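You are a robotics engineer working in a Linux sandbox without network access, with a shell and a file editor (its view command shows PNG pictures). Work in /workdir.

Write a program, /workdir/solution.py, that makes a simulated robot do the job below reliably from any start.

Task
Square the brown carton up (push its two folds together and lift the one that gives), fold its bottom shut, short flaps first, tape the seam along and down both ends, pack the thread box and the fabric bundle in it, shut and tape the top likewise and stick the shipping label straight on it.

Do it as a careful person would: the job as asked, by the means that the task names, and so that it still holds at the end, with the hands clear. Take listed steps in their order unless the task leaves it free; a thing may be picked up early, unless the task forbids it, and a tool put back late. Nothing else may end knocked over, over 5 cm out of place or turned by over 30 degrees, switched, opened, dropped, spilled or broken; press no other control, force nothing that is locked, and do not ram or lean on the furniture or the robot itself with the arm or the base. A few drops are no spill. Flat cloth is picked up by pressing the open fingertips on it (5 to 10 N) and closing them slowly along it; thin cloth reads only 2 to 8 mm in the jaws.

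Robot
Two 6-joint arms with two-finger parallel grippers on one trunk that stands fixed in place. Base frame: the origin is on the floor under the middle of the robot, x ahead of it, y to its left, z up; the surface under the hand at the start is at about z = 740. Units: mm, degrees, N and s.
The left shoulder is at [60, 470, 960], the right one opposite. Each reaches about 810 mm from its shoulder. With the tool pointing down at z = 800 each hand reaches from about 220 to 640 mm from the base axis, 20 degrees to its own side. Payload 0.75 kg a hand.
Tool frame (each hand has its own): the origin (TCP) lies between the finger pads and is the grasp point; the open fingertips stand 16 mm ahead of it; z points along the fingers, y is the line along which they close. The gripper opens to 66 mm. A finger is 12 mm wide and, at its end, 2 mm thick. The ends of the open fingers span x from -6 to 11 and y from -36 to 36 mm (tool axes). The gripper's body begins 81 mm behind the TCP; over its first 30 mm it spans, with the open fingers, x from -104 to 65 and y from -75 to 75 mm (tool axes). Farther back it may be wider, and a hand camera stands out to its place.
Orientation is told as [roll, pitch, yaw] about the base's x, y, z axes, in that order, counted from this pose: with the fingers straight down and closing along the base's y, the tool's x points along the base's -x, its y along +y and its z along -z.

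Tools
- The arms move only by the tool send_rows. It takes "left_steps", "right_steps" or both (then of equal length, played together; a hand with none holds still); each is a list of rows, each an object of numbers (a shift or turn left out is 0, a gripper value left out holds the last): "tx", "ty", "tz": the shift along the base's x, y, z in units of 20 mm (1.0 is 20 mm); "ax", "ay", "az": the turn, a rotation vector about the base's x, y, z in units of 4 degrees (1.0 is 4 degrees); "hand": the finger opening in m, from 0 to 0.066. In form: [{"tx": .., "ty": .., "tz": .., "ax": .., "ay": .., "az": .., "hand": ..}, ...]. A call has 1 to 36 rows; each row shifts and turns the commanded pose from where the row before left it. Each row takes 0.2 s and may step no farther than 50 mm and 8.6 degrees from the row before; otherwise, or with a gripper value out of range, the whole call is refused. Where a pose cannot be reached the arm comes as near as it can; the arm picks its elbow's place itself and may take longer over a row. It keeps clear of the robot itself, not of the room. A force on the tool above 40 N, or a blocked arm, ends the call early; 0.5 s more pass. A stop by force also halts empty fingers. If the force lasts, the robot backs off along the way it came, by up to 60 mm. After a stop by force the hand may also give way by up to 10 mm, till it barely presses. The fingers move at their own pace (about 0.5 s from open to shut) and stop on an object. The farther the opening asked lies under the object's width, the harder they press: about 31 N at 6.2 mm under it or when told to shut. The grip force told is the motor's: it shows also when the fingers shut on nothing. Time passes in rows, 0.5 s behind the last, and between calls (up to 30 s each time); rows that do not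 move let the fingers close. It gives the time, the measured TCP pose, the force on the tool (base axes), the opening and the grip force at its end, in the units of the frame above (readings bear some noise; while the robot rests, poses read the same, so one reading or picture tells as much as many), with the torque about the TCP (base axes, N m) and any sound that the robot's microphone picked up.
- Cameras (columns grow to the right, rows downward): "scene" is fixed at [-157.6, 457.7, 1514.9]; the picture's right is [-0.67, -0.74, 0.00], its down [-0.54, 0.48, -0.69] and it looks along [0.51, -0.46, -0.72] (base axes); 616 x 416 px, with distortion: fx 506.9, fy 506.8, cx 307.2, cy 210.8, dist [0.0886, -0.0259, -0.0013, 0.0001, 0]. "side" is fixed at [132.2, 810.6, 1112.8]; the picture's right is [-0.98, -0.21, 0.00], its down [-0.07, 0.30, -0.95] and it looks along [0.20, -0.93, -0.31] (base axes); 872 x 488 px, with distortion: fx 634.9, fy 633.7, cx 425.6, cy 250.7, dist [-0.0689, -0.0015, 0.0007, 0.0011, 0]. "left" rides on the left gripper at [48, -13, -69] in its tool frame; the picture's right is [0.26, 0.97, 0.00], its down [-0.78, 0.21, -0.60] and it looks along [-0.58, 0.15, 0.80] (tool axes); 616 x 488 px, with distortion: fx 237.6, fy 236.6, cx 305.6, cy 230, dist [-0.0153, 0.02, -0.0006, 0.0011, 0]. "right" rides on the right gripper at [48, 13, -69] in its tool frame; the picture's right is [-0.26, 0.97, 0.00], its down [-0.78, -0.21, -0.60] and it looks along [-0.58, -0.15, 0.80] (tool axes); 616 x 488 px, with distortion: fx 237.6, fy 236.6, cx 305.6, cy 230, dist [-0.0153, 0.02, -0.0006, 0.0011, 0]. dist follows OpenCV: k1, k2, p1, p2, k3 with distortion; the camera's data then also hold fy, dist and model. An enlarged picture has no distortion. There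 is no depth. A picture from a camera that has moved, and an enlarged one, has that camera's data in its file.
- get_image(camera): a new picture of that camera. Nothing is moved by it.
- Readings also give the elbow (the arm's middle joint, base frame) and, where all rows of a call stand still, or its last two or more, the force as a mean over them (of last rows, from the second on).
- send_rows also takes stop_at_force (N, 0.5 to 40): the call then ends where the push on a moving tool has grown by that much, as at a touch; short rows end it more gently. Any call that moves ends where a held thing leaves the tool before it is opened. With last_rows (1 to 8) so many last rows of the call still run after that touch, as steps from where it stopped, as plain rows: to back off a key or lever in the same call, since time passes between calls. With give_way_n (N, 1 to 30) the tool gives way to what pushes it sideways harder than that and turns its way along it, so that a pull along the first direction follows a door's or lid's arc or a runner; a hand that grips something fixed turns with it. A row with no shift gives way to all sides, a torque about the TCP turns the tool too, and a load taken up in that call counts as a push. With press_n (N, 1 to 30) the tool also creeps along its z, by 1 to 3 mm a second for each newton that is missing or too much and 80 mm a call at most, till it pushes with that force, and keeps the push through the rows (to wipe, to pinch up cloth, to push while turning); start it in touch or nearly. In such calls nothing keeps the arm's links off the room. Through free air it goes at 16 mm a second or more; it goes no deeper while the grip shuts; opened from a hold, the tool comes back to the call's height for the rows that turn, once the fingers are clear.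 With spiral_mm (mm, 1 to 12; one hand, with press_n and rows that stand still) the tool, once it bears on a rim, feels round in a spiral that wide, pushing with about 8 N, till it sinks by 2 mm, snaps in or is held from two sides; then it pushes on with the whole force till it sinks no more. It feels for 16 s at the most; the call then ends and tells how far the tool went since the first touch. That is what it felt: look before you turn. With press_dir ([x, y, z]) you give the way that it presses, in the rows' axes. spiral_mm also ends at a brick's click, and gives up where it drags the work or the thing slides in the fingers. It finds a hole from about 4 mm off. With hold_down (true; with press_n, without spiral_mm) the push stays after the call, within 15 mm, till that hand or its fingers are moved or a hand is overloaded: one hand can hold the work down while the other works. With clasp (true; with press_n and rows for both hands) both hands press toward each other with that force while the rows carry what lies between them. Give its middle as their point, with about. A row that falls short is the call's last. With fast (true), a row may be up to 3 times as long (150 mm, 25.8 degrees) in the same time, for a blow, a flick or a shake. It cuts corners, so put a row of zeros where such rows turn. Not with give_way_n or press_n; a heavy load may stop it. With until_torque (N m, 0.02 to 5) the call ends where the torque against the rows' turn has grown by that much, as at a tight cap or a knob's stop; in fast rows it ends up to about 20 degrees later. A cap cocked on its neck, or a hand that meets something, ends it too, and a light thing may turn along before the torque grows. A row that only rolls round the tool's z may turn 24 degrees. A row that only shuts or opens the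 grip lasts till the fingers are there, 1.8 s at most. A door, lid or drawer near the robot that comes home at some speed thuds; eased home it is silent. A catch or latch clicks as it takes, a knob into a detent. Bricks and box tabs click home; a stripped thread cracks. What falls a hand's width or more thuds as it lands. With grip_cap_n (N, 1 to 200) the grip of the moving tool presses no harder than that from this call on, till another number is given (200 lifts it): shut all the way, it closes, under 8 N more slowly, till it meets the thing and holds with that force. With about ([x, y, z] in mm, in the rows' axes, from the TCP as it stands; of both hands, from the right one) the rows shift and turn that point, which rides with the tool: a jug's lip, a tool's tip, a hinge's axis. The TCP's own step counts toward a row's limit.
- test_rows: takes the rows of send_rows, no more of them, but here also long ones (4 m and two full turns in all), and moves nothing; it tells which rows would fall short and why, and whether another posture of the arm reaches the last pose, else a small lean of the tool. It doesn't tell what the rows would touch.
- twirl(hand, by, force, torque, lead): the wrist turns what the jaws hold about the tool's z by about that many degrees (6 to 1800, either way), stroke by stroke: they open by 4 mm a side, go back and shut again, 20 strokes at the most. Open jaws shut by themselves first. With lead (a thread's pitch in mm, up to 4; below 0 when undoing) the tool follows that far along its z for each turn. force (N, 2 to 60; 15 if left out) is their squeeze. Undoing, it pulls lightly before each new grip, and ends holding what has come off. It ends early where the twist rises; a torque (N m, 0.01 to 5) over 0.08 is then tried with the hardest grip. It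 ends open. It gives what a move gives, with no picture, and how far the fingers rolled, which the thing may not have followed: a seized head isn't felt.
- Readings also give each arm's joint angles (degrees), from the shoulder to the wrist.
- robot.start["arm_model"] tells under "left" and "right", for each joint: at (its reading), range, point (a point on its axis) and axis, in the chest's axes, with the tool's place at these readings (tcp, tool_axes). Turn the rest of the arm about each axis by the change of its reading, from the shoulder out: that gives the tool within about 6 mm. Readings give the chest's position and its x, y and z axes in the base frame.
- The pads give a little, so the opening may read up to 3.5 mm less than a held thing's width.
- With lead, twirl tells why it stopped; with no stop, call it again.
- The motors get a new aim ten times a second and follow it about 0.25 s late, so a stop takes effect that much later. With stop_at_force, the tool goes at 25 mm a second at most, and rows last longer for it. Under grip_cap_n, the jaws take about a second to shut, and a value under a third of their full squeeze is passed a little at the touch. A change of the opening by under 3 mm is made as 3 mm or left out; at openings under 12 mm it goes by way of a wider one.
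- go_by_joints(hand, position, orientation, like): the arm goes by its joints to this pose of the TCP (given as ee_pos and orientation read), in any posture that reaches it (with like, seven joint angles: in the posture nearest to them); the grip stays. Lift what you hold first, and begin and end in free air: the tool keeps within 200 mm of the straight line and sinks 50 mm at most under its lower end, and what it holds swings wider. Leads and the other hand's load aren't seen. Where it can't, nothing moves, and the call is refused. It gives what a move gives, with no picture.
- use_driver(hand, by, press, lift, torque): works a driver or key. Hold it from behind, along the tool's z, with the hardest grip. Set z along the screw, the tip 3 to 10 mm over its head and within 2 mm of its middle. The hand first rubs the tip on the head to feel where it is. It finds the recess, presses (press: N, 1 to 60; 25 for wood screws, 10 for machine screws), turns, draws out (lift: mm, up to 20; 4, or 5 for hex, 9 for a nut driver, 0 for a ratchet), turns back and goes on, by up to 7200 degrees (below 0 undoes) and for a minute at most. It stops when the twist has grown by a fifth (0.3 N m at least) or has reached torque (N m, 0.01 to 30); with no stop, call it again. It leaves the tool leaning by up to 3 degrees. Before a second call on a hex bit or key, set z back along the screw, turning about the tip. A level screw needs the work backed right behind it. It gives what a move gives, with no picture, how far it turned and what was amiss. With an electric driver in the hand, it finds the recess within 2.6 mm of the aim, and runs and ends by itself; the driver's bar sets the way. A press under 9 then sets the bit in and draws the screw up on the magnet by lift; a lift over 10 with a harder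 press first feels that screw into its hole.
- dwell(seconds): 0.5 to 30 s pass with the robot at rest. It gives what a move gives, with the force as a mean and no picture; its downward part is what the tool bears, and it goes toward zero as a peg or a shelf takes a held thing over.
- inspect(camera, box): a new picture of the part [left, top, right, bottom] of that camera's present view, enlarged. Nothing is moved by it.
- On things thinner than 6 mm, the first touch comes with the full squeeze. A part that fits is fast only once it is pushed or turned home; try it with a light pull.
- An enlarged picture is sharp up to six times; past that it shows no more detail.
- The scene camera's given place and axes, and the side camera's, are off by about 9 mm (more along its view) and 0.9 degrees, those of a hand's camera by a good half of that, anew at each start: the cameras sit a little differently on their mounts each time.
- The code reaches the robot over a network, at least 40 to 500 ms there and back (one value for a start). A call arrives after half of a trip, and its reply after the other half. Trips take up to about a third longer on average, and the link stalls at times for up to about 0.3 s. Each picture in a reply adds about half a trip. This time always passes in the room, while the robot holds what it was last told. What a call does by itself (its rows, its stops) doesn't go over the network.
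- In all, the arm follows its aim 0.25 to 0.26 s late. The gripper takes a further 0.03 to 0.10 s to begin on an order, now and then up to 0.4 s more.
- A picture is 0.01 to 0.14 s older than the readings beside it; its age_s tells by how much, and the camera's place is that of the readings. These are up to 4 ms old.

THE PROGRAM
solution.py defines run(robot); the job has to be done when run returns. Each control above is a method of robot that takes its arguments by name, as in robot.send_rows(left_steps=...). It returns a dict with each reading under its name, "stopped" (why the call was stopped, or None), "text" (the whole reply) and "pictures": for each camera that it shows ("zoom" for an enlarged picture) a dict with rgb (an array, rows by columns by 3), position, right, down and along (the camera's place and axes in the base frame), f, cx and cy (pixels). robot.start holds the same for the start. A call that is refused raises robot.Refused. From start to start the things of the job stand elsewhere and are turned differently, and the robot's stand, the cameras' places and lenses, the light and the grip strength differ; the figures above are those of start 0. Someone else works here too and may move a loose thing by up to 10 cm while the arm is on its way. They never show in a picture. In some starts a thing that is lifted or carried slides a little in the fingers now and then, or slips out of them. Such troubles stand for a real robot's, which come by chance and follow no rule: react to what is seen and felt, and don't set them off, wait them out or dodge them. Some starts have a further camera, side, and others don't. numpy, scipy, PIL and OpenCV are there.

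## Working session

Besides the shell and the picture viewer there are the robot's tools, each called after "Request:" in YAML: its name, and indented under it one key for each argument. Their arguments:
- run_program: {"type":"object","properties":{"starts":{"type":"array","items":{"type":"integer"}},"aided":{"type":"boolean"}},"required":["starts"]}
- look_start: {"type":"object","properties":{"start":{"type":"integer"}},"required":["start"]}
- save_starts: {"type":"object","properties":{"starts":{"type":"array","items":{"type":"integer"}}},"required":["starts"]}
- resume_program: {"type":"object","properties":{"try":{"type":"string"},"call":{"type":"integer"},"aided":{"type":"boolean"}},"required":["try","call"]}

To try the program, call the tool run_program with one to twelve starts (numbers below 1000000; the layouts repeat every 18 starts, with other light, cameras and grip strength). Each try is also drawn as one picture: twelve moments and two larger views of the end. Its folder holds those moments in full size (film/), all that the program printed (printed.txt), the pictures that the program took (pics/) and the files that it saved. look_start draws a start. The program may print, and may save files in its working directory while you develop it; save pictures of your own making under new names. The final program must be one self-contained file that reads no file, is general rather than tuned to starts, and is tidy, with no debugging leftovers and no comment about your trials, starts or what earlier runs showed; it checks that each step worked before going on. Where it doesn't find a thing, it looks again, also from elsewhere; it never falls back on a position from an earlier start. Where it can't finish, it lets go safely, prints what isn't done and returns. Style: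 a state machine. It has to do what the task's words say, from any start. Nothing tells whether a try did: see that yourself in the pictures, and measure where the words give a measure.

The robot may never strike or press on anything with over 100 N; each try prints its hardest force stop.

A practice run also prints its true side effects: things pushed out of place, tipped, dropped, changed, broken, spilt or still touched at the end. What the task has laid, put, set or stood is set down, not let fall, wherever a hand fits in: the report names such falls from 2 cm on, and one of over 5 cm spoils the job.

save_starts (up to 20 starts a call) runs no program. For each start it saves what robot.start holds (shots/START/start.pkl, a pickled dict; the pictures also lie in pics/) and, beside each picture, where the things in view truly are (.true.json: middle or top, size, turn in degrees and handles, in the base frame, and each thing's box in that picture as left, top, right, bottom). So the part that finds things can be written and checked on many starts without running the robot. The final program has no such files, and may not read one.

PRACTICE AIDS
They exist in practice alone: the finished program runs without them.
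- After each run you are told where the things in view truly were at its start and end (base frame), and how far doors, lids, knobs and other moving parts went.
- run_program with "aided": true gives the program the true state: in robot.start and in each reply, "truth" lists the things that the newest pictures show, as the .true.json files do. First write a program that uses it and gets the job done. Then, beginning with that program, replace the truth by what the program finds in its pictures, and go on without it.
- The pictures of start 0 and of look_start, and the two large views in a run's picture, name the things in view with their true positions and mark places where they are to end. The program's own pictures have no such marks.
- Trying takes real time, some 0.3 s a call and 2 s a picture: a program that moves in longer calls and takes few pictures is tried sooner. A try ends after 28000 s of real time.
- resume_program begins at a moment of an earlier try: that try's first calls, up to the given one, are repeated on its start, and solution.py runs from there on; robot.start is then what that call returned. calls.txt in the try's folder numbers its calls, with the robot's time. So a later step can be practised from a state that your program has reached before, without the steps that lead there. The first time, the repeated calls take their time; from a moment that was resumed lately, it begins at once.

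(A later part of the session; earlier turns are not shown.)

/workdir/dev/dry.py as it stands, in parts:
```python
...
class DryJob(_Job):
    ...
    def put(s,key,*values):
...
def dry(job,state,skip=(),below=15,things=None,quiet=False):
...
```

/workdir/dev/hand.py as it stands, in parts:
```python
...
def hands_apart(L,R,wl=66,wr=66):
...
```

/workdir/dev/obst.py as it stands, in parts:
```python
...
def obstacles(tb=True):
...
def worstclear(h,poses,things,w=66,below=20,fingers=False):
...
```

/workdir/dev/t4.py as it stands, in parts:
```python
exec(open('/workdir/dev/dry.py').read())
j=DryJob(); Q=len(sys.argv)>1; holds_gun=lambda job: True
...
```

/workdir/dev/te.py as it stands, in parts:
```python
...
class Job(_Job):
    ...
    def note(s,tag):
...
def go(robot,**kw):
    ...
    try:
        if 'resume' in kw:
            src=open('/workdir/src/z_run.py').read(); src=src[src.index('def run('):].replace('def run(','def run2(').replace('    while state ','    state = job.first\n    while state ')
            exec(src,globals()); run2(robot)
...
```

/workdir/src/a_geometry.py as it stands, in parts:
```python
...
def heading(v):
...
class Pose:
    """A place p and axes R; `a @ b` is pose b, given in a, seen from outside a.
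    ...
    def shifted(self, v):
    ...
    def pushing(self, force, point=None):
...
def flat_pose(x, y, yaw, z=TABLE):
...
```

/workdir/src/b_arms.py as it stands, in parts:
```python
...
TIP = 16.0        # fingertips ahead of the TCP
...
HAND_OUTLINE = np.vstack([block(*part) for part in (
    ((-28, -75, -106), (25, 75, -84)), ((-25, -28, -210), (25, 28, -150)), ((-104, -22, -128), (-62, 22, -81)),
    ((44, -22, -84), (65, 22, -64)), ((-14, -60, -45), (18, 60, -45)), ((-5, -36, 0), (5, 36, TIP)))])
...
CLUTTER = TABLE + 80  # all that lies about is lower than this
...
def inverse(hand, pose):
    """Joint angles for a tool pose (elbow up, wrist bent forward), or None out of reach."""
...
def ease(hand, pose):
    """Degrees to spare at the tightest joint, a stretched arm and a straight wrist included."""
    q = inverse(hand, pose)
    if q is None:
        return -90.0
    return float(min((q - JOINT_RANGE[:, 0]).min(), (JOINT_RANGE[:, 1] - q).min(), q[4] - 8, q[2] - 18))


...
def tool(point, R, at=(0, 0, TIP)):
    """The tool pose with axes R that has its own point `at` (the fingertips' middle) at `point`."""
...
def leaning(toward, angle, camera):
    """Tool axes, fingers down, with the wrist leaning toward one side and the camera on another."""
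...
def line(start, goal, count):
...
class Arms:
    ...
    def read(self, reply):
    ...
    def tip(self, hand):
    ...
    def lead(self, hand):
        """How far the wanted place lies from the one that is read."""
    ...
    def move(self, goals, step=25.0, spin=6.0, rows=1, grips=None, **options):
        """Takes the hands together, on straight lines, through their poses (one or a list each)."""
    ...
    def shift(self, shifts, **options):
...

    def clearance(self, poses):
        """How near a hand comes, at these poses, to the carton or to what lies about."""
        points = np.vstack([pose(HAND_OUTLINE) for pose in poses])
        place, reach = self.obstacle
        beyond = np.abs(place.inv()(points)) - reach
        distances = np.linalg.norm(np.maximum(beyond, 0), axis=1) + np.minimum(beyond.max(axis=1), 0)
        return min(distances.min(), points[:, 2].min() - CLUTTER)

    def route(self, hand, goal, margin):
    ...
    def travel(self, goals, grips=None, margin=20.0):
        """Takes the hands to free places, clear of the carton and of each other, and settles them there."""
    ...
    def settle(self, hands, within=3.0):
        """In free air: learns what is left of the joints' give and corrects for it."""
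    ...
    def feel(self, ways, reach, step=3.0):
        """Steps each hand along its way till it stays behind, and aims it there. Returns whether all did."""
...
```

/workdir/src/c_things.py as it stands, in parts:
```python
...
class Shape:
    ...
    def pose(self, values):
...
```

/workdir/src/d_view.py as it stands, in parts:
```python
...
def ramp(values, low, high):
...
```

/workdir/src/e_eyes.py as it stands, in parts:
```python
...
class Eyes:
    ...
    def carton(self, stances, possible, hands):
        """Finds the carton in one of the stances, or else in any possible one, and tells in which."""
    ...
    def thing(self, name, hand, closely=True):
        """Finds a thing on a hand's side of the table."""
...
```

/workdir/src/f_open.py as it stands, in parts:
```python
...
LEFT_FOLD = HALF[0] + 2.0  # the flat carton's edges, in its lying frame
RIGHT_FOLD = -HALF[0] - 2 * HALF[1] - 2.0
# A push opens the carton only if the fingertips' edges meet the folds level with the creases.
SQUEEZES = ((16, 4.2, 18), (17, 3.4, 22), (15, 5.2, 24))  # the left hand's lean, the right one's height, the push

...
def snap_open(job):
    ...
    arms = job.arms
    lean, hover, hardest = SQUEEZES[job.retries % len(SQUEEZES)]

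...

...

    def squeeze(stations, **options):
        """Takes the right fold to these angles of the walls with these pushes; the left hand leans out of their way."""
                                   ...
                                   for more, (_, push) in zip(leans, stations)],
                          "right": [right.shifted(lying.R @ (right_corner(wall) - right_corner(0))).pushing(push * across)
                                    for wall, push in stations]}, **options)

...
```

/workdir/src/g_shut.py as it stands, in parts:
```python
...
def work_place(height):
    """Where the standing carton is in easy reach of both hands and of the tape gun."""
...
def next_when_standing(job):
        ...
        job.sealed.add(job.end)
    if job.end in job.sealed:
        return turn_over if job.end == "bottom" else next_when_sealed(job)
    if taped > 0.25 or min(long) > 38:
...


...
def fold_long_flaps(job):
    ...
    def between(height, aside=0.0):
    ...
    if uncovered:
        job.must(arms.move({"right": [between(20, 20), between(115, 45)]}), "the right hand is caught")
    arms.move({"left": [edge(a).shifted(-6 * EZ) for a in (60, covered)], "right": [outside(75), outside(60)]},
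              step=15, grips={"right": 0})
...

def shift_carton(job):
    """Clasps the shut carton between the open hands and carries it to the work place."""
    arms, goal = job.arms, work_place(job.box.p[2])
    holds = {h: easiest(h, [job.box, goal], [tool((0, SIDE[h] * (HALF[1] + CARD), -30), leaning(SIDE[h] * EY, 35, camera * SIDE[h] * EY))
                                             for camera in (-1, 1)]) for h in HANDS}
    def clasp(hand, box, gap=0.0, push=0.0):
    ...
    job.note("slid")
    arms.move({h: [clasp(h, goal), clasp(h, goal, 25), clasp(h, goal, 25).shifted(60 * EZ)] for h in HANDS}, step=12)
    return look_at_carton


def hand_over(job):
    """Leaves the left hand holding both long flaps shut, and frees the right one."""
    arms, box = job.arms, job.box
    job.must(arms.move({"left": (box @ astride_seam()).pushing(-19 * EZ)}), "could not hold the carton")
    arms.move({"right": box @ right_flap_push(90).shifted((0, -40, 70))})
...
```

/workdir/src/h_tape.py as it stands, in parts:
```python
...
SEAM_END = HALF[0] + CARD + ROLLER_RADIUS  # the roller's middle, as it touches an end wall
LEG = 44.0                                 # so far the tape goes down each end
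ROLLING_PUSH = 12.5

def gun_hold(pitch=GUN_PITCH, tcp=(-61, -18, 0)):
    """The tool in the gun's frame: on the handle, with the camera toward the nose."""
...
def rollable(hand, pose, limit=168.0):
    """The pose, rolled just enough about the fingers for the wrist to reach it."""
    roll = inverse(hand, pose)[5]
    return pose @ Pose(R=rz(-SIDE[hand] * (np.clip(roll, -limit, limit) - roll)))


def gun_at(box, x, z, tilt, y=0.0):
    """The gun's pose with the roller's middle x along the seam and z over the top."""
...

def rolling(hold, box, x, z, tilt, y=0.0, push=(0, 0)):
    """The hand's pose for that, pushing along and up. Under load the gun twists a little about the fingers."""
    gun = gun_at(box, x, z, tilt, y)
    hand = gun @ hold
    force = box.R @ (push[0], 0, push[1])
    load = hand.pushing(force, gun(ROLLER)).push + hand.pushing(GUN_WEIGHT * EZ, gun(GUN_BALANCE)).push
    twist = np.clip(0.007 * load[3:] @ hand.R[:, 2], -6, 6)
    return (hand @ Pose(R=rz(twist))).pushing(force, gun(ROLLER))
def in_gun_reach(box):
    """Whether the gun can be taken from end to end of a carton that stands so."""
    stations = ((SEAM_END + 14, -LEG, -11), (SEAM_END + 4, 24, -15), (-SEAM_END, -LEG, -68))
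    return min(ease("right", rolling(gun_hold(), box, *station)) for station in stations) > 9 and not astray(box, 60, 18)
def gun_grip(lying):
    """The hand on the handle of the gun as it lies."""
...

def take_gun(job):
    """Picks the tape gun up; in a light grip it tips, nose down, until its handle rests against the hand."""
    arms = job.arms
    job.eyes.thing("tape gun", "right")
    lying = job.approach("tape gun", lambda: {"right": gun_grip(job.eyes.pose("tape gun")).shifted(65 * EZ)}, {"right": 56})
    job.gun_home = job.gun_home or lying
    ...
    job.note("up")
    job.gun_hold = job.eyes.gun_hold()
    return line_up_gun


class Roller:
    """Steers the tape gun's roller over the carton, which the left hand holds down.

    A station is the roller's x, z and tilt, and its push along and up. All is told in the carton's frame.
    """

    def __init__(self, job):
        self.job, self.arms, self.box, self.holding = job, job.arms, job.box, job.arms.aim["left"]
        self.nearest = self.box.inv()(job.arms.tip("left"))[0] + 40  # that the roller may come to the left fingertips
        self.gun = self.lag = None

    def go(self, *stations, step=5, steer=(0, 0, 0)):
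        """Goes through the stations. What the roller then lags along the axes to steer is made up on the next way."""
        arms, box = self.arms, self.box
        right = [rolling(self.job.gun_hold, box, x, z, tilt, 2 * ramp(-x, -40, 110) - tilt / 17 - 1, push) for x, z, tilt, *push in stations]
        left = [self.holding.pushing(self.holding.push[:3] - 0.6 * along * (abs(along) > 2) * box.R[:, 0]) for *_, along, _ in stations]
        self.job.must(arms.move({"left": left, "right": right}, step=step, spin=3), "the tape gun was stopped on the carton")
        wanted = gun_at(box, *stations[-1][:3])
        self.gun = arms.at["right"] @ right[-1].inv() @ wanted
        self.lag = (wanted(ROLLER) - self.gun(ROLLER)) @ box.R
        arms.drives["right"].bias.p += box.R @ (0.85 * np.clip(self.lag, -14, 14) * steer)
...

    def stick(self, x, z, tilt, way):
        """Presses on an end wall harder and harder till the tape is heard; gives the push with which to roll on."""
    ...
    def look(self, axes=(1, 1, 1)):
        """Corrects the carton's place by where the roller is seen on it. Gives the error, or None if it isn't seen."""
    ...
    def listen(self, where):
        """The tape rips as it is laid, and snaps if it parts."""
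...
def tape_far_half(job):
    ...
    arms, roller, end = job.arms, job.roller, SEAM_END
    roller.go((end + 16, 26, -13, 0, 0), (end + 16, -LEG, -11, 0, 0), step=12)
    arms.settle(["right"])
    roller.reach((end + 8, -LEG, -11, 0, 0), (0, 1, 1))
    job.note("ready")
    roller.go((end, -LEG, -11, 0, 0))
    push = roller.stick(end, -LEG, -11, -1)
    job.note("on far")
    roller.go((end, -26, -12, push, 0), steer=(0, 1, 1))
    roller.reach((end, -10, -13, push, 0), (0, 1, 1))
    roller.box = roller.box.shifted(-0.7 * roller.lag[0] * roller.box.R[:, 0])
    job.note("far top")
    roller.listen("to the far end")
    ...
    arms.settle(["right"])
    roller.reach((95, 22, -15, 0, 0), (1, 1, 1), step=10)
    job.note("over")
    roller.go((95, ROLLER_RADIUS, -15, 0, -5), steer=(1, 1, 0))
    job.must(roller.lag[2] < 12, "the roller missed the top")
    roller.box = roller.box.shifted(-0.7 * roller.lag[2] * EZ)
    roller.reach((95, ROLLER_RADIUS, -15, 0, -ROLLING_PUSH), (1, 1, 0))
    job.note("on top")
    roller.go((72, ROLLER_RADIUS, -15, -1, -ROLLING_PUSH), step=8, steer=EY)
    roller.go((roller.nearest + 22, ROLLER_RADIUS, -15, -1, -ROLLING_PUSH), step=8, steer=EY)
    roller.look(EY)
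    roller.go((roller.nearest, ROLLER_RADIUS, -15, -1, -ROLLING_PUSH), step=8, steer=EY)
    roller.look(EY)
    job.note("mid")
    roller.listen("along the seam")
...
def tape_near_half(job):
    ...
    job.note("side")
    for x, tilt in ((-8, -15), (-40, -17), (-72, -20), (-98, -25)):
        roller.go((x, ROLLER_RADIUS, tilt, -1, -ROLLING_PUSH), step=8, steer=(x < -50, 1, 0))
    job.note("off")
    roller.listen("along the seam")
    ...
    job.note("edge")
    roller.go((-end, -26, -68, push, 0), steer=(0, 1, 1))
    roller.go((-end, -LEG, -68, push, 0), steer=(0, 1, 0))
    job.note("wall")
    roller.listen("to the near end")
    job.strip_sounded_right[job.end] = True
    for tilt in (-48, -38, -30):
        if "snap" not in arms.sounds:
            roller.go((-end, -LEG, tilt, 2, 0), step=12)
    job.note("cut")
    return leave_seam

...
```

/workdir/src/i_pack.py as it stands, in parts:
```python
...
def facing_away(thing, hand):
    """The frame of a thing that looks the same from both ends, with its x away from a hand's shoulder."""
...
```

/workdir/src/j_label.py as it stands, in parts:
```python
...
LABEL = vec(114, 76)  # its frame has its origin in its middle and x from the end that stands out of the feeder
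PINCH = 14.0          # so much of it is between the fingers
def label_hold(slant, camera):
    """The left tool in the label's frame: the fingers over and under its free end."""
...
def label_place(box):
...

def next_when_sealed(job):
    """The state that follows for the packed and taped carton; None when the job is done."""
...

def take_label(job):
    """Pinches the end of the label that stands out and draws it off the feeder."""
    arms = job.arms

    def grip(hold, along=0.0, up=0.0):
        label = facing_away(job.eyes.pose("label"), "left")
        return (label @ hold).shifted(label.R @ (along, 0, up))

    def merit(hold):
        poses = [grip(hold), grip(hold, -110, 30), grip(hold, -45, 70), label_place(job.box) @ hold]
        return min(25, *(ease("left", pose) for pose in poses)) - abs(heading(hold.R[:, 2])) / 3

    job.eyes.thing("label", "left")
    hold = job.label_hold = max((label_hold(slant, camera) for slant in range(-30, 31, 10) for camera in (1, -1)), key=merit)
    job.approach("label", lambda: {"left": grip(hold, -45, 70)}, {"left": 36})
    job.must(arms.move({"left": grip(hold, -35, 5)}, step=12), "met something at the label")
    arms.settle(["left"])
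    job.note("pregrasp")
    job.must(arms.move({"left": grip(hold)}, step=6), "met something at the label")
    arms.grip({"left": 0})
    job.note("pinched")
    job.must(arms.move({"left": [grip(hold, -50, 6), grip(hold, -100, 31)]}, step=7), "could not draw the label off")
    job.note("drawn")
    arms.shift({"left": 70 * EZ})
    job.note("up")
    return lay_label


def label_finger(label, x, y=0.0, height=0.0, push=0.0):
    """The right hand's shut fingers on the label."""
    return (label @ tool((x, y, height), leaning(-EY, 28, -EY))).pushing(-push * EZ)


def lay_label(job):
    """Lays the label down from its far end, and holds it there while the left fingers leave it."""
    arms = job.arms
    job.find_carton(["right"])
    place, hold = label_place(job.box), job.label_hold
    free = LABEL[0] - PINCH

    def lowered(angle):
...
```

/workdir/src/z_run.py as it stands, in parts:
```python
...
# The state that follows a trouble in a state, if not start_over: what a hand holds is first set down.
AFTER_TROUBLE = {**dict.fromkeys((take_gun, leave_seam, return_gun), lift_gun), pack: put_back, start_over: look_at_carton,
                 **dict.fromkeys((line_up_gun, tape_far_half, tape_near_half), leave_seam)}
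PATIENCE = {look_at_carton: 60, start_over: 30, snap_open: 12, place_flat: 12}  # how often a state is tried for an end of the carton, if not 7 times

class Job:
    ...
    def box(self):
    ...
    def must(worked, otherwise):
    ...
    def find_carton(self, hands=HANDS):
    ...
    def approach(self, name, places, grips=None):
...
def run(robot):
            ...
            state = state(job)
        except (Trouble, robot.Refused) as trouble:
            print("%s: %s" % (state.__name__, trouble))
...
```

View /tmp/a.png

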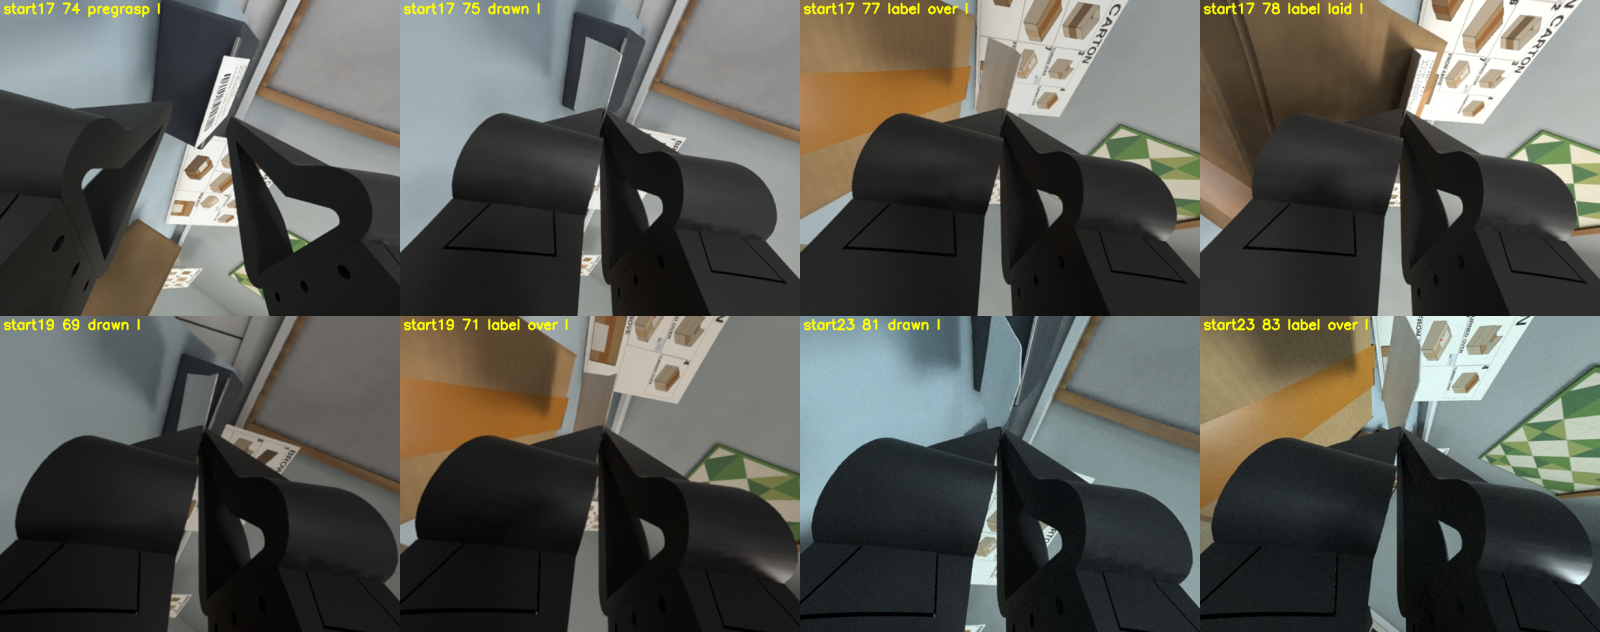

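```bash
cd /workdir && cp -r src src_082 && python3 - <<'E'
import re
def sub(f,a,b):
    s=open(f).read(); assert s.count(a)==1,(f,a,s.count(a)); open(f,'w').write(s.replace(a,b))
T='src/h_tape.py'
sub(T,"""LEG = 44.0                                 # so far the tape goes down each end
""","""FAR_LEG, NEAR_LEG = 44.0, 38.0             # so far the roller is told down each end; at the near one it overshoots
""")
sub(T,"((SEAM_END + 14, -LEG, -11), (SEAM_END + 4, 24, -15), (-SEAM_END, -LEG, -68))","((SEAM_END + 14, -FAR_LEG, -11), (SEAM_END + 4, 24, -15), (-SEAM_END, -NEAR_LEG, -68))")
sub(T,"""def rolling(hold, box, x, z, tilt, y=0.0, push=(0, 0)):
    \"\"\"The hand's pose for that, pushing along and up. Under load the gun twists a little about the fingers.\"\"\"
    gun = gun_at(box, x, z, tilt, y)
""","""def rolling(hold, box, x, z, tilt, y=0.0, push=(0, 0)):
    \"\"\"The hand's pose for that, pushing along and up.

    It allows for the gun twisting about the fingers under load, and for its straying to the right as it comes nearer.
    \"\"\"
    gun = gun_at(box, x, z, tilt, y + 5 * ramp(-x, -40, SEAM_END))
""")
sub(T,"rolling(self.job.gun_hold, box, x, z, tilt, 2 * ramp(-x, -40, 110) - tilt / 17 - 1, push) for","rolling(self.job.gun_hold, box, x, z, tilt, push=push) for")
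sub(T,"""    roller.go((end + 16, 26, -13, 0, 0), (end + 16, -LEG, -11, 0, 0), step=12)
    arms.settle(["right"])
    roller.reach((end + 8, -LEG, -11, 0, 0), (0, 1, 1))
    job.note("ready")
    roller.go((end, -LEG, -11, 0, 0))
    push = roller.stick(end, -LEG, -11, -1)
""","""    roller.go((end + 16, 26, -13, 0, 0), (end + 16, -FAR_LEG, -11, 0, 0), step=12)
    arms.settle(["right"])
    roller.reach((end + 8, -FAR_LEG, -11, 0, 0), (0, 1, 1))
    job.note("ready")
    roller.go((end, -FAR_LEG, -11, 0, 0))
    push = roller.stick(end, -FAR_LEG, -11, -1)
""")
sub(T,"""    roller.box = roller.box.shifted(-0.7 * roller.lag[0] * roller.box.R[:, 0])
""","")
sub(T,"roller.reach((95, 22, -15, 0, 0)","roller.reach((93, 22, -15, 0, 0)")
sub(T,"roller.go((95, ROLLER_RADIUS, -15, 0, -5)","roller.go((93, ROLLER_RADIUS, -15, 0, -5)")
sub(T,"roller.reach((95, ROLLER_RADIUS, -15, 0, -ROLLING_PUSH)","roller.reach((93, ROLLER_RADIUS, -15, 0, -ROLLING_PUSH)")
sub(T,"""    roller.go((72, ROLLER_RADIUS, -15, -1, -ROLLING_PUSH), step=8, steer=EY)
    roller.go((roller.nearest + 22, ROLLER_RADIUS, -15, -1, -ROLLING_PUSH), step=8, steer=EY)
    roller.look(EY)
    roller.go((roller.nearest, ROLLER_RADIUS, -15, -1, -ROLLING_PUSH), step=8, steer=EY)
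    roller.look(EY)
""","""    roller.roll(72)
    for x in (roller.nearest + 22, roller.nearest):
        roller.roll(x)
        roller.look((0.5, 1, 0))
""")
sub(T,"""    def stick(self, x, z, tilt, way):""","""    def roll(self, x, tilt=-15):
        \"\"\"Rolls along the seam.\"\"\"
        self.go((x, ROLLER_RADIUS, tilt, -1, -ROLLING_PUSH), step=8, steer=(0.7, 1, 0))

    def stick(self, x, z, tilt, way):""")
sub(T,"""    for x, tilt in ((-8, -15), (-40, -17), (-72, -20), (-98, -25)):
        roller.go((x, ROLLER_RADIUS, tilt, -1, -ROLLING_PUSH), step=8, steer=(x < -50, 1, 0))
""","""    for x, tilt in ((-8, -15), (-40, -17), (-72, -20), (-96, -25)):
        roller.roll(x, tilt)
""")
sub(T,"""    roller.go((-end, -26, -68, push, 0), steer=(0, 1, 1))
    roller.go((-end, -LEG, -68, push, 0), steer=(0, 1, 0))
    job.note("wall")
    roller.listen("to the near end")
    job.strip_sounded_right[job.end] = True
    for tilt in (-48, -38, -30):
        if "snap" not in arms.sounds:
            roller.go((-end, -LEG, tilt, 2, 0), step=12)
    job.note("cut")
""","""    roller.go((-end, -26, -68, push, 0), steer=(0, 1, 1))
    job.note("half")
    roller.listen("to the near end")
    roller.go((-end, -NEAR_LEG, -68, push, 0), steer=(0, 1, 0))
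    job.note("wall")
    job.strip_sounded_right[job.end] = True
    if "snap" not in arms.sounds:
        roller.go((-end - 6, -NEAR_LEG - 6, -60, 0, 0), (-end - 24, -NEAR_LEG - 30, -36, 0, 0), step=10)
    job.note("cut")
""")
sub(T,"""    roll = inverse(hand, pose)[5]
    return pose @ Pose(R=rz(-SIDE[hand] * (np.clip(roll, -limit, limit) - roll)))
""","""    q = inverse(hand, pose)
    return pose if q is None else pose @ Pose(R=rz(-SIDE[hand] * (np.clip(q[5], -limit, limit) - q[5])))
""")
sub(T,'''def take_gun(job):
    """Picks the tape gun up; in a light grip it tips, nose down, until its handle rests against the hand."""
    arms = job.arms
    job.eyes.thing("tape gun", "right")
''','''def pick_up_gun(job):
    """In a light grip the gun tips as it is lifted, nose down, until its handle rests against the hand."""
    arms = job.arms
''')
sub(T,'''    job.gun_hold = job.eyes.gun_hold()
    return line_up_gun
''','''    job.gun_hold = job.eyes.gun_hold()


def take_gun(job):
    """Finds the tape gun and picks it up."""
    job.eyes.thing("tape gun", "right")
    pick_up_gun(job)
    return line_up_gun


def fetch_gun(job):
    """Brings a gun that has slipped away back to its place; the carton is moved if it is in the way of that."""
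    lying = job.eyes.thing("tape gun", "right")
    if max(lying.gap(job.gun_home) / vec(20, 12)) < 1:
        job.gun_home = None
        return look_at_carton
    if job.arms.room_from_carton([gun_grip(lying).shifted(height * EZ) for height in (0, 65)]) < 15:
        goals = [flat_pose(x, y, -23, job.box.p[2]) for x, y in ((350, 30), (450, 40), (380, -70))]
        carry_carton(job, max(goals, key=lambda goal: goal.gap(gun_grip(lying))[0]))
        return look_at_carton
    pick_up_gun(job)
    job.arms.shift({"right": 60 * EZ})
    return return_gun
''')
B='src/b_arms.py'
sub(B,'''    def clearance(self, poses):
        """How near a hand comes, at these poses, to the carton or to what lies about."""
        points = np.vstack([pose(HAND_OUTLINE) for pose in poses])
        place, reach = self.obstacle
        beyond = np.abs(place.inv()(points)) - reach
        distances = np.linalg.norm(np.maximum(beyond, 0), axis=1) + np.minimum(beyond.max(axis=1), 0)
        return min(distances.min(), points[:, 2].min() - CLUTTER)
''','''    def room_from_carton(self, poses):
        """How near a hand comes to the carton at these poses."""
        place, reach = self.obstacle
        beyond = np.abs(place.inv()(np.vstack([pose(HAND_OUTLINE) for pose in poses]))) - reach
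        return np.min(np.linalg.norm(np.maximum(beyond, 0), axis=1) + np.minimum(beyond.max(axis=1), 0))

    def clearance(self, poses):
        """How near a hand comes, at these poses, to the carton or to what lies about."""
        return min(self.room_from_carton(poses), *(pose(HAND_OUTLINE)[:, 2].min() - CLUTTER for pose in poses))
''')
G='src/g_shut.py'
sub(G,'''    if job.end in job.sealed:
        return turn_over''','''    if job.gun_home:
        return fetch_gun
    if job.end in job.sealed:
        return turn_over''')
sub(G,'''        job.must(arms.move({"right": [between(20, 20), between(115, 45)]}), "the right hand is caught")
''','''        arms.grip({"right": 14}, rows=2)
        job.must(arms.move({"right": [between(20, 20), between(115, 45)]}), "the right hand is caught")
''')
sub(G,'''def shift_carton(job):
    """Clasps the shut carton between the open hands and carries it to the work place."""
    arms, goal = job.arms, work_place(job.box.p[2])
''','''def carry_carton(job, goal):
    """Clasps the shut carton between the open hands and carries it to the goal."""
    arms = job.arms
''')
sub(G,'''clasp(h, goal, 25).shifted(60 * EZ)] for h in HANDS}, step=12)
    return look_at_carton
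''','''clasp(h, goal, 25).shifted(60 * EZ)] for h in HANDS}, step=12)


def shift_carton(job):
    """Brings the shut carton back to the work place."""
    carry_carton(job, work_place(job.box.p[2]))
    return look_at_carton
''')
F='src/f_open.py'
s=open(F).read()
a=s.index('    lean, hover, hardest = SQUEEZES'); b=s.index('    def squeeze(stations')
s=s[:a]+'''    lean, roll, hardest = SQUEEZES[job.retries % len(SQUEEZES)]
    edges = {"left": (-3.3, 0, TIP), "right": (-3.3, 20, TIP)}

    def beside():
        """The right hand is open and rolled: with its outer fingertip on the table, the inner one is at the crease."""
        return {"left": job.box @ tool((0, LEFT_FOLD + 10, 29), leaning(EY, lean, EY), edges["left"]),
                "right": job.box @ tool((0, RIGHT_FOLD - 8, 34), leaning(-EY, 19, -EY) @ rz(roll), edges["right"])}

    lying = job.approach("carton", beside, {"left": 0, "right": 36})
    across = lying.R[:, 1]
    arms.shift(dict.fromkeys(HANDS, -20 * EZ), step=8)
    job.must(arms.feel(dict.fromkeys(HANDS, -EZ), 30), "did not feel the table")
    job.note("down")
    spare = (arms.at["left"](edges["left"]) - arms.at["right"](edges["right"])) @ across - (LEFT_FOLD - RIGHT_FOLD) - 3
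    left, right = arms.aim["left"], arms.aim["right"]
    arms.move({"left": [left.shifted(4 * EZ - 2 * across), left.shifted(EZ - spare * across)], "right": [right.pushing(-4 * EZ)] * 2},
              step=4)
    job.must(arms.feel({"left": -across}, 32, 4), "did not feel the folds")
    job.note("in")
    left, right = arms.aim["left"].shifted(-EZ), right.shifted(-min(arms.lead("right")[2], 0) * EZ)

'''+s[b:]
s=s.replace('''.pushing(push * across)
                                    for wall, push in stations]}''','''.pushing(push * across - 4 * (wall == 0) * EZ)
                                    for wall, push in stations]}''')
s=s.replace('SQUEEZES = ((16, 4.2, 18), (17, 3.4, 22), (15, 5.2, 24))  # the left hand\'s lean, the right one\'s height, the push','SQUEEZES = ((16, 20, 18), (17, 16, 22), (15, 25, 24))  # the left hand\'s lean, the right one\'s roll, the push')
open(F,'w').write(s)
L='src/j_label.py'
s=open(L).read()
a=s.index('def take_label(job)')
s=s[:a]+'''def take_label(job):
    """Pinches the end of the label that stands out and draws it off the feeder."""
    arms = job.arms

    def grip(hold, along=0.0, up=0.0):
        label = facing_away(job.eyes.pose("label"), "left")
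        return (label @ hold).shifted(label.R @ (along, 0, up))

    def merit(hold):
        poses = [grip(hold, -45, 70), grip(hold), grip(hold, -100, 31), lowering(job.box, hold, 5)]
        poses += line(grip(hold, -100, 140), lowering(job.box, hold, 42).shifted(30 * EZ), 12)
        return min(25, *(ease("left", pose) for pose in poses)) - abs(heading(hold.R[:, 2])) / 3

    job.eyes.thing("label", "left")
    hold = job.label_hold = max((label_hold(slant, camera) for slant in range(-30, 31, 10) for camera in (1, -1)), key=merit)
    job.approach("label", lambda: {"left": grip(hold, -45, 70)}, {"left": 36})
    job.must(arms.move({"left": grip(hold, -35, 5)}, step=12), "met something at the label")
    arms.settle(["left"])
    job.note("pregrasp")
    job.must(arms.move({"left": grip(hold)}, step=6), "met something at the label")
    arms.grip({"left": 0})
    job.note("pinched")
    job.must(arms.move({"left": [grip(hold, -50, 6), grip(hold, -100, 31)]}, step=7), "could not draw the label off")
    job.note("drawn")
    return lift_label


def lift_label(job):
    """Lifts the label, which hangs from the fingers, higher than the carton."""
    arms = job.arms
    arms.shift({"left": max(job.box.p[2] + 120 - arms.tip("left")[2], 15) * EZ})
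    arms.settle(["left"])
    return carry_label


def carry_label(job):
    """Brings the label over its place."""
    job.find_carton(["right"])
    job.must(job.arms.move({"left": lowering(job.box, job.label_hold, 42).shifted(30 * EZ)}), "could not carry the label")
    job.arms.settle(["left"])
    job.note("label over")
    return lay_label


def label_finger(label, x, y=0.0, height=0.0, push=0.0):
    """The right hand's shut fingers on the label."""
    return (label @ tool((x, y, height), leaning(-EY, 28, -EY))).pushing(-push * EZ)


def lay_label(job):
    """Lays the label down from its far end, and holds it there while the left fingers leave it."""
    arms, place = job.arms, label_place(job.box)
    way = [lowering(job.box, job.label_hold, angle) for angle in (42, 34, 26, 18, 11, 5)]
    job.must(arms.move({"left": way}, step=7), "could not lay the label down")
    job.note("label laid")
    arms.travel({"right": label_finger(place, 40, 0, 30)}, grips={"right": 0})
    dabs = [(40, 0, 0), (40, 0, 0, 7), (40, 0, 14), (5, 0, 16), (5, 0, 0), (5, 0, 0, 7)]
    job.must(arms.move({"right": [label_finger(place, *spot) for spot in dabs]}, step=8), "could not press the label")
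    job.note("pressed")
    arms.move({"left": way[-1].shifted(7 * EZ)}, rows=4, grips={"left": 14})
    job.note("opened")
    arms.shift({"left": place.R @ (-35, 0, 3)}, step=5)
    job.note("out")
    arms.shift({"left": place.R @ (-40, 70, 70)})
    arms.move({"right": label_finger(place, 5, 0, 60)}, step=12)
    return look_at_carton


def wipe_label(job):
    """Strokes the label down from its middle to its ends and corners, while the left hand holds the carton."""
    arms = job.arms
    label = job.label @ Pose(R=rz(180 * (job.label.R[:, 0] @ job.box.R[:, 0] < 0)))
    holding = job.box @ tool((-92, 45, CARD), leaning(vec(-0.6, 0.8, 0), 45, vec(-0.6, 0.8, 0)))
    arms.travel({"left": holding.shifted(30 * EZ), "right": label_finger(label, 10, 0, 30)}, grips=dict.fromkeys(HANDS, 0))
    job.must(arms.move({"left": [holding, holding.pushing(-17 * EZ)]}, step=8), "could not hold the carton")
    strokes = []
    for x, y in ((-50, 0), (54, 0), (-50, 27), (-50, -27), (54, -27), (54, 27)):
        strokes += [label_finger(label, *spot) for spot in ((0, y / 3, 14), (0, y / 3, 0, 6), (x / 4, y, 0, 6), (x, y, 0, 6), (x, y, 14))]
    job.must(arms.move({"right": strokes}, step=14), "could not wipe the label on")
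    job.note("wiped")
    arms.move({"left": holding.shifted((-30, 70, 70)), "right": arms.aim["right"].shifted((0, -80, 70))})
    job.wiped = True
    return look_at_carton
'''
s=s.replace('''def next_when_sealed(job):''','''def lowering(box, hold, angle):
    """The left hand's pose while the label, stuck at its far end, rises to the fingers at this angle.

    A label that is held at a slant turns as it comes down, by a fifth of that slant.
    """
    place, free = label_place(box) @ Pose(R=rz(-heading(hold.R[:, 2]) / 5)), LABEL[0] - PINCH
    return (place @ hold).shifted(place.R @ (free * (1 - cos(angle)), 0, free * sin(angle) + 2))


def next_when_sealed(job):''')
open(L,'w').write(s)
Z='src/z_run.py'
sub(Z,'''AFTER_TROUBLE = {**dict.fromkeys((take_gun, leave_seam, return_gun), lift_gun), pack: put_back, start_over: look_at_carton,
                 **dict.fromkeys((line_up_gun, tape_far_half, tape_near_half), leave_seam)}
''','''AFTER_TROUBLE = {**dict.fromkeys((take_gun, fetch_gun, leave_seam, return_gun), lift_gun),
                 **dict.fromkeys((line_up_gun, tape_far_half, tape_near_half), leave_seam),
                 pack: put_back, carry_label: lift_label, start_over: look_at_carton}
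''')
sub(Z,"except (Trouble, robot.Refused) as trouble:","except (Trouble, robot.Refused, ValueError) as trouble:")
E
sed -i 's/n=1+(end==.top.))/n=1+3*(end=="top"))/' dev/t4.py && python3 dev/t4.py | cut -c1-260
```

```text
place_flat -> look_at_carton t 12 ease {'r': (18, 'approached'), 'l': (23, 'pressed')} apart (123, '^') {'lF1': (14, 'approached')}
snap_open -> look_at_carton t 32 ease {'r': (30, 'approached'), 'l': (28, '35')} apart (81, '^') {'lF0': (-4, '35'), 'lF1': (2, '35'), 'rG0r': (13, 'approached'), 'rG0p': (12, 'approached'), 'rG2p': (14, 'approached'), 'rG3p': (12, 'approached'), 'lT4': (11, '
square_up -> look_at_carton t 38 ease {'r': (34, 'approached'), 'l': (22, '86')} apart (105, '^') {'lF0': (7, 'approached'), 'lF1': (0, 'under')}
stand_tube -> look_at_carton t 20 ease {'r': (17, 'approached'), 'l': (18, 'pinched')} apart (113, '^') {}
place_carton -> look_at_carton t 25 ease {'r': (15, 'approached'), 'l': (11, 'bent')} apart (69, '^') {}
fold_short_flaps -> look_at_carton t 19 ease {'r': (29, 'approached'), 'l': (23, 'approached')} apart (18, 'approached') {}
fold_long_flaps -> hand_over t 46 ease {'r': (40, 'B55'), 'l': (32, 'A90')} apart (23, 'left out') {}
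shift_carton -> look_at_carton t 19 ease {'r': (15, 'approached'), 'l': (28, 'approached')} apart (117, '^') {}
shift_carton -> look_at_carton t 19 ease {'r': (15, 'slid'), 'l': (28, 'approached')} apart (104, '^') {}
hold_shut -> hand_over t 10 ease {'r': (44, '^'), 'l': (33, 'approached')} apart (19, '^') {}
hand_over -> take_gun t 6 ease {'l': (33, '^'), 'r': (41, 'held')} apart (43, '^') {}
take_gun -> line_up_gun t 21 ease {'r': (6, '^')} apart (122, '^') {}
line_up_gun -> tape_far_half t 11 ease {'r': (13, '^'), 'l': (33, '^')} apart (133, '^') {}
tape_far_half -> tape_near_half t 22 ease {'r': (26, '^'), 'l': (33, '^')} apart (117, 'on top') {}
tape_near_half -> leave_seam t 35 ease {'l': (29, '^'), 'r': (33, 'edge')} apart (65, '^') {}
leave_seam -> return_gun t 6 ease {'l': (29, '^'), 'r': (50, '^')} apart (183, '^') {}
return_gun -> look_at_carton t 19 ease {'r': (5, '^')} apart (270, '^') {}
turn_over -> look_at_carton t 19 ease {'r': (26, 'approached'), 'l': (27, '^')} apart (75, '^') {'lT8': (10, '^'), 'lT10': (10, '^')}
stand_on_bottom -> look_at_carton t 20 ease {'r': (21, 'approached'), 'l': (21, 'pinched')} apart (64, 'approached') {}
place_carton -> look_at_carton t 20 ease {'r': (16, 'bent'), 'l': (5, 'bent')} apart (56, '^') {}
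pack -> look_at_carton t 31 ease {'l': (4, 'gripped'), 'r': (41, 'gripped')} apart (99, 'gripped') {}
pack -> look_at_carton t 34 ease {'r': (23, 'gripped'), 'l': (40, 'gripped')} apart (70, 'gripped') {}
fold_short_flaps -> look_at_carton t 16 ease {'r': (20, 'approached'), 'l': (21, 'deep')} apart (17, 'approached') {}
fold_long_flaps -> hand_over t 45 ease {'r': (28, 'B75'), 'l': (23, 'A90')} apart (23, 'left out') {'lplatform': (12, 'A90')}
shift_carton -> look_at_carton t 19 ease {'r': (9, 'approached'), 'l': (19, 'slid')} apart (106, '^') {}
shift_carton -> look_at_carton t 19 ease {'r': (9, 'approached'), 'l': (19, 'slid')} apart (86, '^') {}
hold_shut -> hand_over t 10 ease {'r': (36, 'approached'), 'l': (29, 'approached')} apart (15, '^') {}
hand_over -> take_gun t 7 ease {'l': (29, '^'), 'r': (38, '^')} apart (43, '^') {}
take_gun -> line_up_gun t 21 ease {'r': (6, '^')} apart (175, '^') {}
line_up_gun -> tape_far_half t 10 ease {'r': (13, '^'), 'l': (29, '^')} apart (139, '^') {}
tape_far_half -> tape_near_half t 22 ease {'r': (38, '^'), 'l': (29, '^')} apart (117, 'on top') {}
tape_near_half -> leave_seam t 35 ease {'l': (20, '^'), 'r': (25, 'half')} apart (65, '^') {}
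leave_seam -> return_gun t 6 ease {'l': (20, '^'), 'r': (44, '^')} apart (183, '^') {}
return_gun -> look_at_carton t 19 ease {'r': (5, '^')} apart (292, '^') {}
take_label -> lift_label t 18 ease {'l': (31, '^')} apart (128, '^') {'lT1': (5, 'pregrasp'), 'lT3': (5, 'pregrasp'), 'lT4': (7, 'pinched'), 'lT5': (5, 'pregrasp'), 'lT7': (6, 'pinched'), 'lT8': (9, 'pinched'), 'lT10': (5, 'pregrasp'), 'lT11': (7, 'pinched'), 
lift_label -> carry_label t 1 ease {'l': (30, '^')} apart (296, '^') {}
carry_label -> lay_label t 4 ease {'r': (41, '^'), 'l': (31, '^')} apart (110, '^') {}
lay_label -> look_at_carton t 19 ease {'l': (30, '^'), 'r': (30, 'label laid')} apart (29, 'pressed') {}
wipe_label -> look_at_carton t 28 ease {'r': (23, '^'), 'l': (11, '^')} apart (2, '^') {}
None []
```

```bash
cd /workdir && cat > /tmp/t5.py <<'E'
exec(open('/workdir/dev/dry.py').read())
LB=[(485,275,0),(647,343,-4),(485,263,34),(605,284,-24),(614,278,-10),(677,245,30),(690,297,-3),(639,310,-12),(585,275,0),(684,237,2),(662,246,18),(607,291,19),(535,275,0)]
for lb in LB:
  out=[]
  for bx in((418,-42,-23),(440,-25,-12),(400,-65,-32)):
    j=DryJob(); j.put('label',*lb); j.put('top',*bx,90,90,90,90,90); j.find_carton(); a=j.arms
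    take_label(j); a.trace=[]; n=0
    j2=take_label(j); lift_label(j); carry_label(j); lay_label(j)
    e=min(ease('left',t[0]['left']) for t in a.trace if t[3] in('approached','pregrasp','pinched','drawn','label over'))
    out.append((int(heading(j.label_hold.R[:,2])),int(np.sign(j.label_hold.R[1,0])),int(e)))
  print(lb,out)
box=flat_pose(418,-42,-23,844.5)
for spot,to,ang,cam in[((-92,45),(-.6,.8),45,1),((-92,45),(-.6,.8),45,-1),((-92,50),(-.5,.87),50,1),((-92,50),(-.5,.87),50,-1),((-92,45),(-.7,.7),50,1),((-92,45),(-.7,.7),50,-1),((-92,45),(-.87,.5),50,-1),((-92,45),(-.87,.5),50,1)]:
    H=box@tool((*spot,CARD),leaning(vec(*to,0),ang,cam*vec(*to,0)))
    lab=label_place(box)
    print(spot,to,ang,cam,'ease',int(ease('left',H)),'apart',[hands_apart(H,label_finger(lab,x,y),0,0) for x,y in((-50,27),(-50,-27),(0,0))],worstclear('left',[H],obstacles(),0))
E
python3 /tmp/t5.py
```

```text
(485, 275, 0) [(0, 1, 27), (0, 1, 27), (0, 1, 22)]
(647, 343, -4) [(10, 1, 25), (10, 1, 25), (10, 1, 25)]
(485, 263, 34) [(0, 1, 30), (0, 1, 30), (0, 1, 22)]
(605, 284, -24) [(20, 1, 18), (20, 1, 18), (20, 1, 18)]
(614, 278, -10) [(10, 1, 27), (10, 1, 27), (10, 1, 27)]
(677, 245, 30) [(-10, 1, 17), (-20, 1, 21), (0, 1, 12)]
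(690, 297, -3) [(10, 1, 26), (10, 1, 26), (10, 1, 26)]
(639, 310, -12) [(10, 1, 19), (10, 1, 19), (10, 1, 19)]
(585, 275, 0) [(0, 1, 30), (0, 1, 32), (0, 1, 22)]
(684, 237, 2) [(0, 1, 24), (0, 1, 24), (0, 1, 22)]
(662, 246, 18) [(0, 1, 21), (0, 1, 21), (0, 1, 21)]
(607, 291, 19) [(0, 1, 30), (0, 1, 30), (0, 1, 22)]
(535, 275, 0) [(0, 1, 30), (0, 1, 32), (0, 1, 22)]
(-92, 45) (-0.6, 0.8) 45 1 ease 11 apart [6, 9, 48] {}
(-92, 45) (-0.6, 0.8) 45 -1 ease 11 apart [15, 37, 52] {}
(-92, 50) (-0.5, 0.87) 50 1 ease 20 apart [8, 20, 55] {}
(-92, 50) (-0.5, 0.87) 50 -1 ease 20 apart [20, 45, 65] {}
(-92, 45) (-0.7, 0.7) 50 1 ease 7 apart [12, 20, 57] {}
(-92, 45) (-0.7, 0.7) 50 -1 ease 7 apart [24, 45, 60] {}
(-92, 45) (-0.87, 0.5) 50 -1 ease 2 apart [23, 48, 59] {}
(-92, 45) (-0.87, 0.5) 50 1 ease 2 apart [13, 25, 51] {}
```

```bash
cd /workdir && python3 - <<'E'
f='src/j_label.py'; s=open(f).read()
s=s.replace("tool((-92, 45, CARD), leaning(vec(-0.6, 0.8, 0), 45, vec(-0.6, 0.8, 0)))","tool((-90, 50, CARD), leaning(rz(30) @ EY, 50, -rz(30) @ EY))")
open(f,'w').write(s)
E
python3 dev/t4.py q | tail -3; cat > solution.py <<'E'
exec(open('/workdir/dev/ex.py').read())
def run(robot): go(robot,limit=3,seconds=260,until=(('square_up','bottom'),('stand_tube','bottom')))
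E
```

```text
lay_label -> look_at_carton t 19 ease {'l': (30, '^'), 'r': (30, 'label laid')}
wipe_label -> look_at_carton t 30 ease {'r': (23, '^'), 'l': (20, '^')}
None []
```

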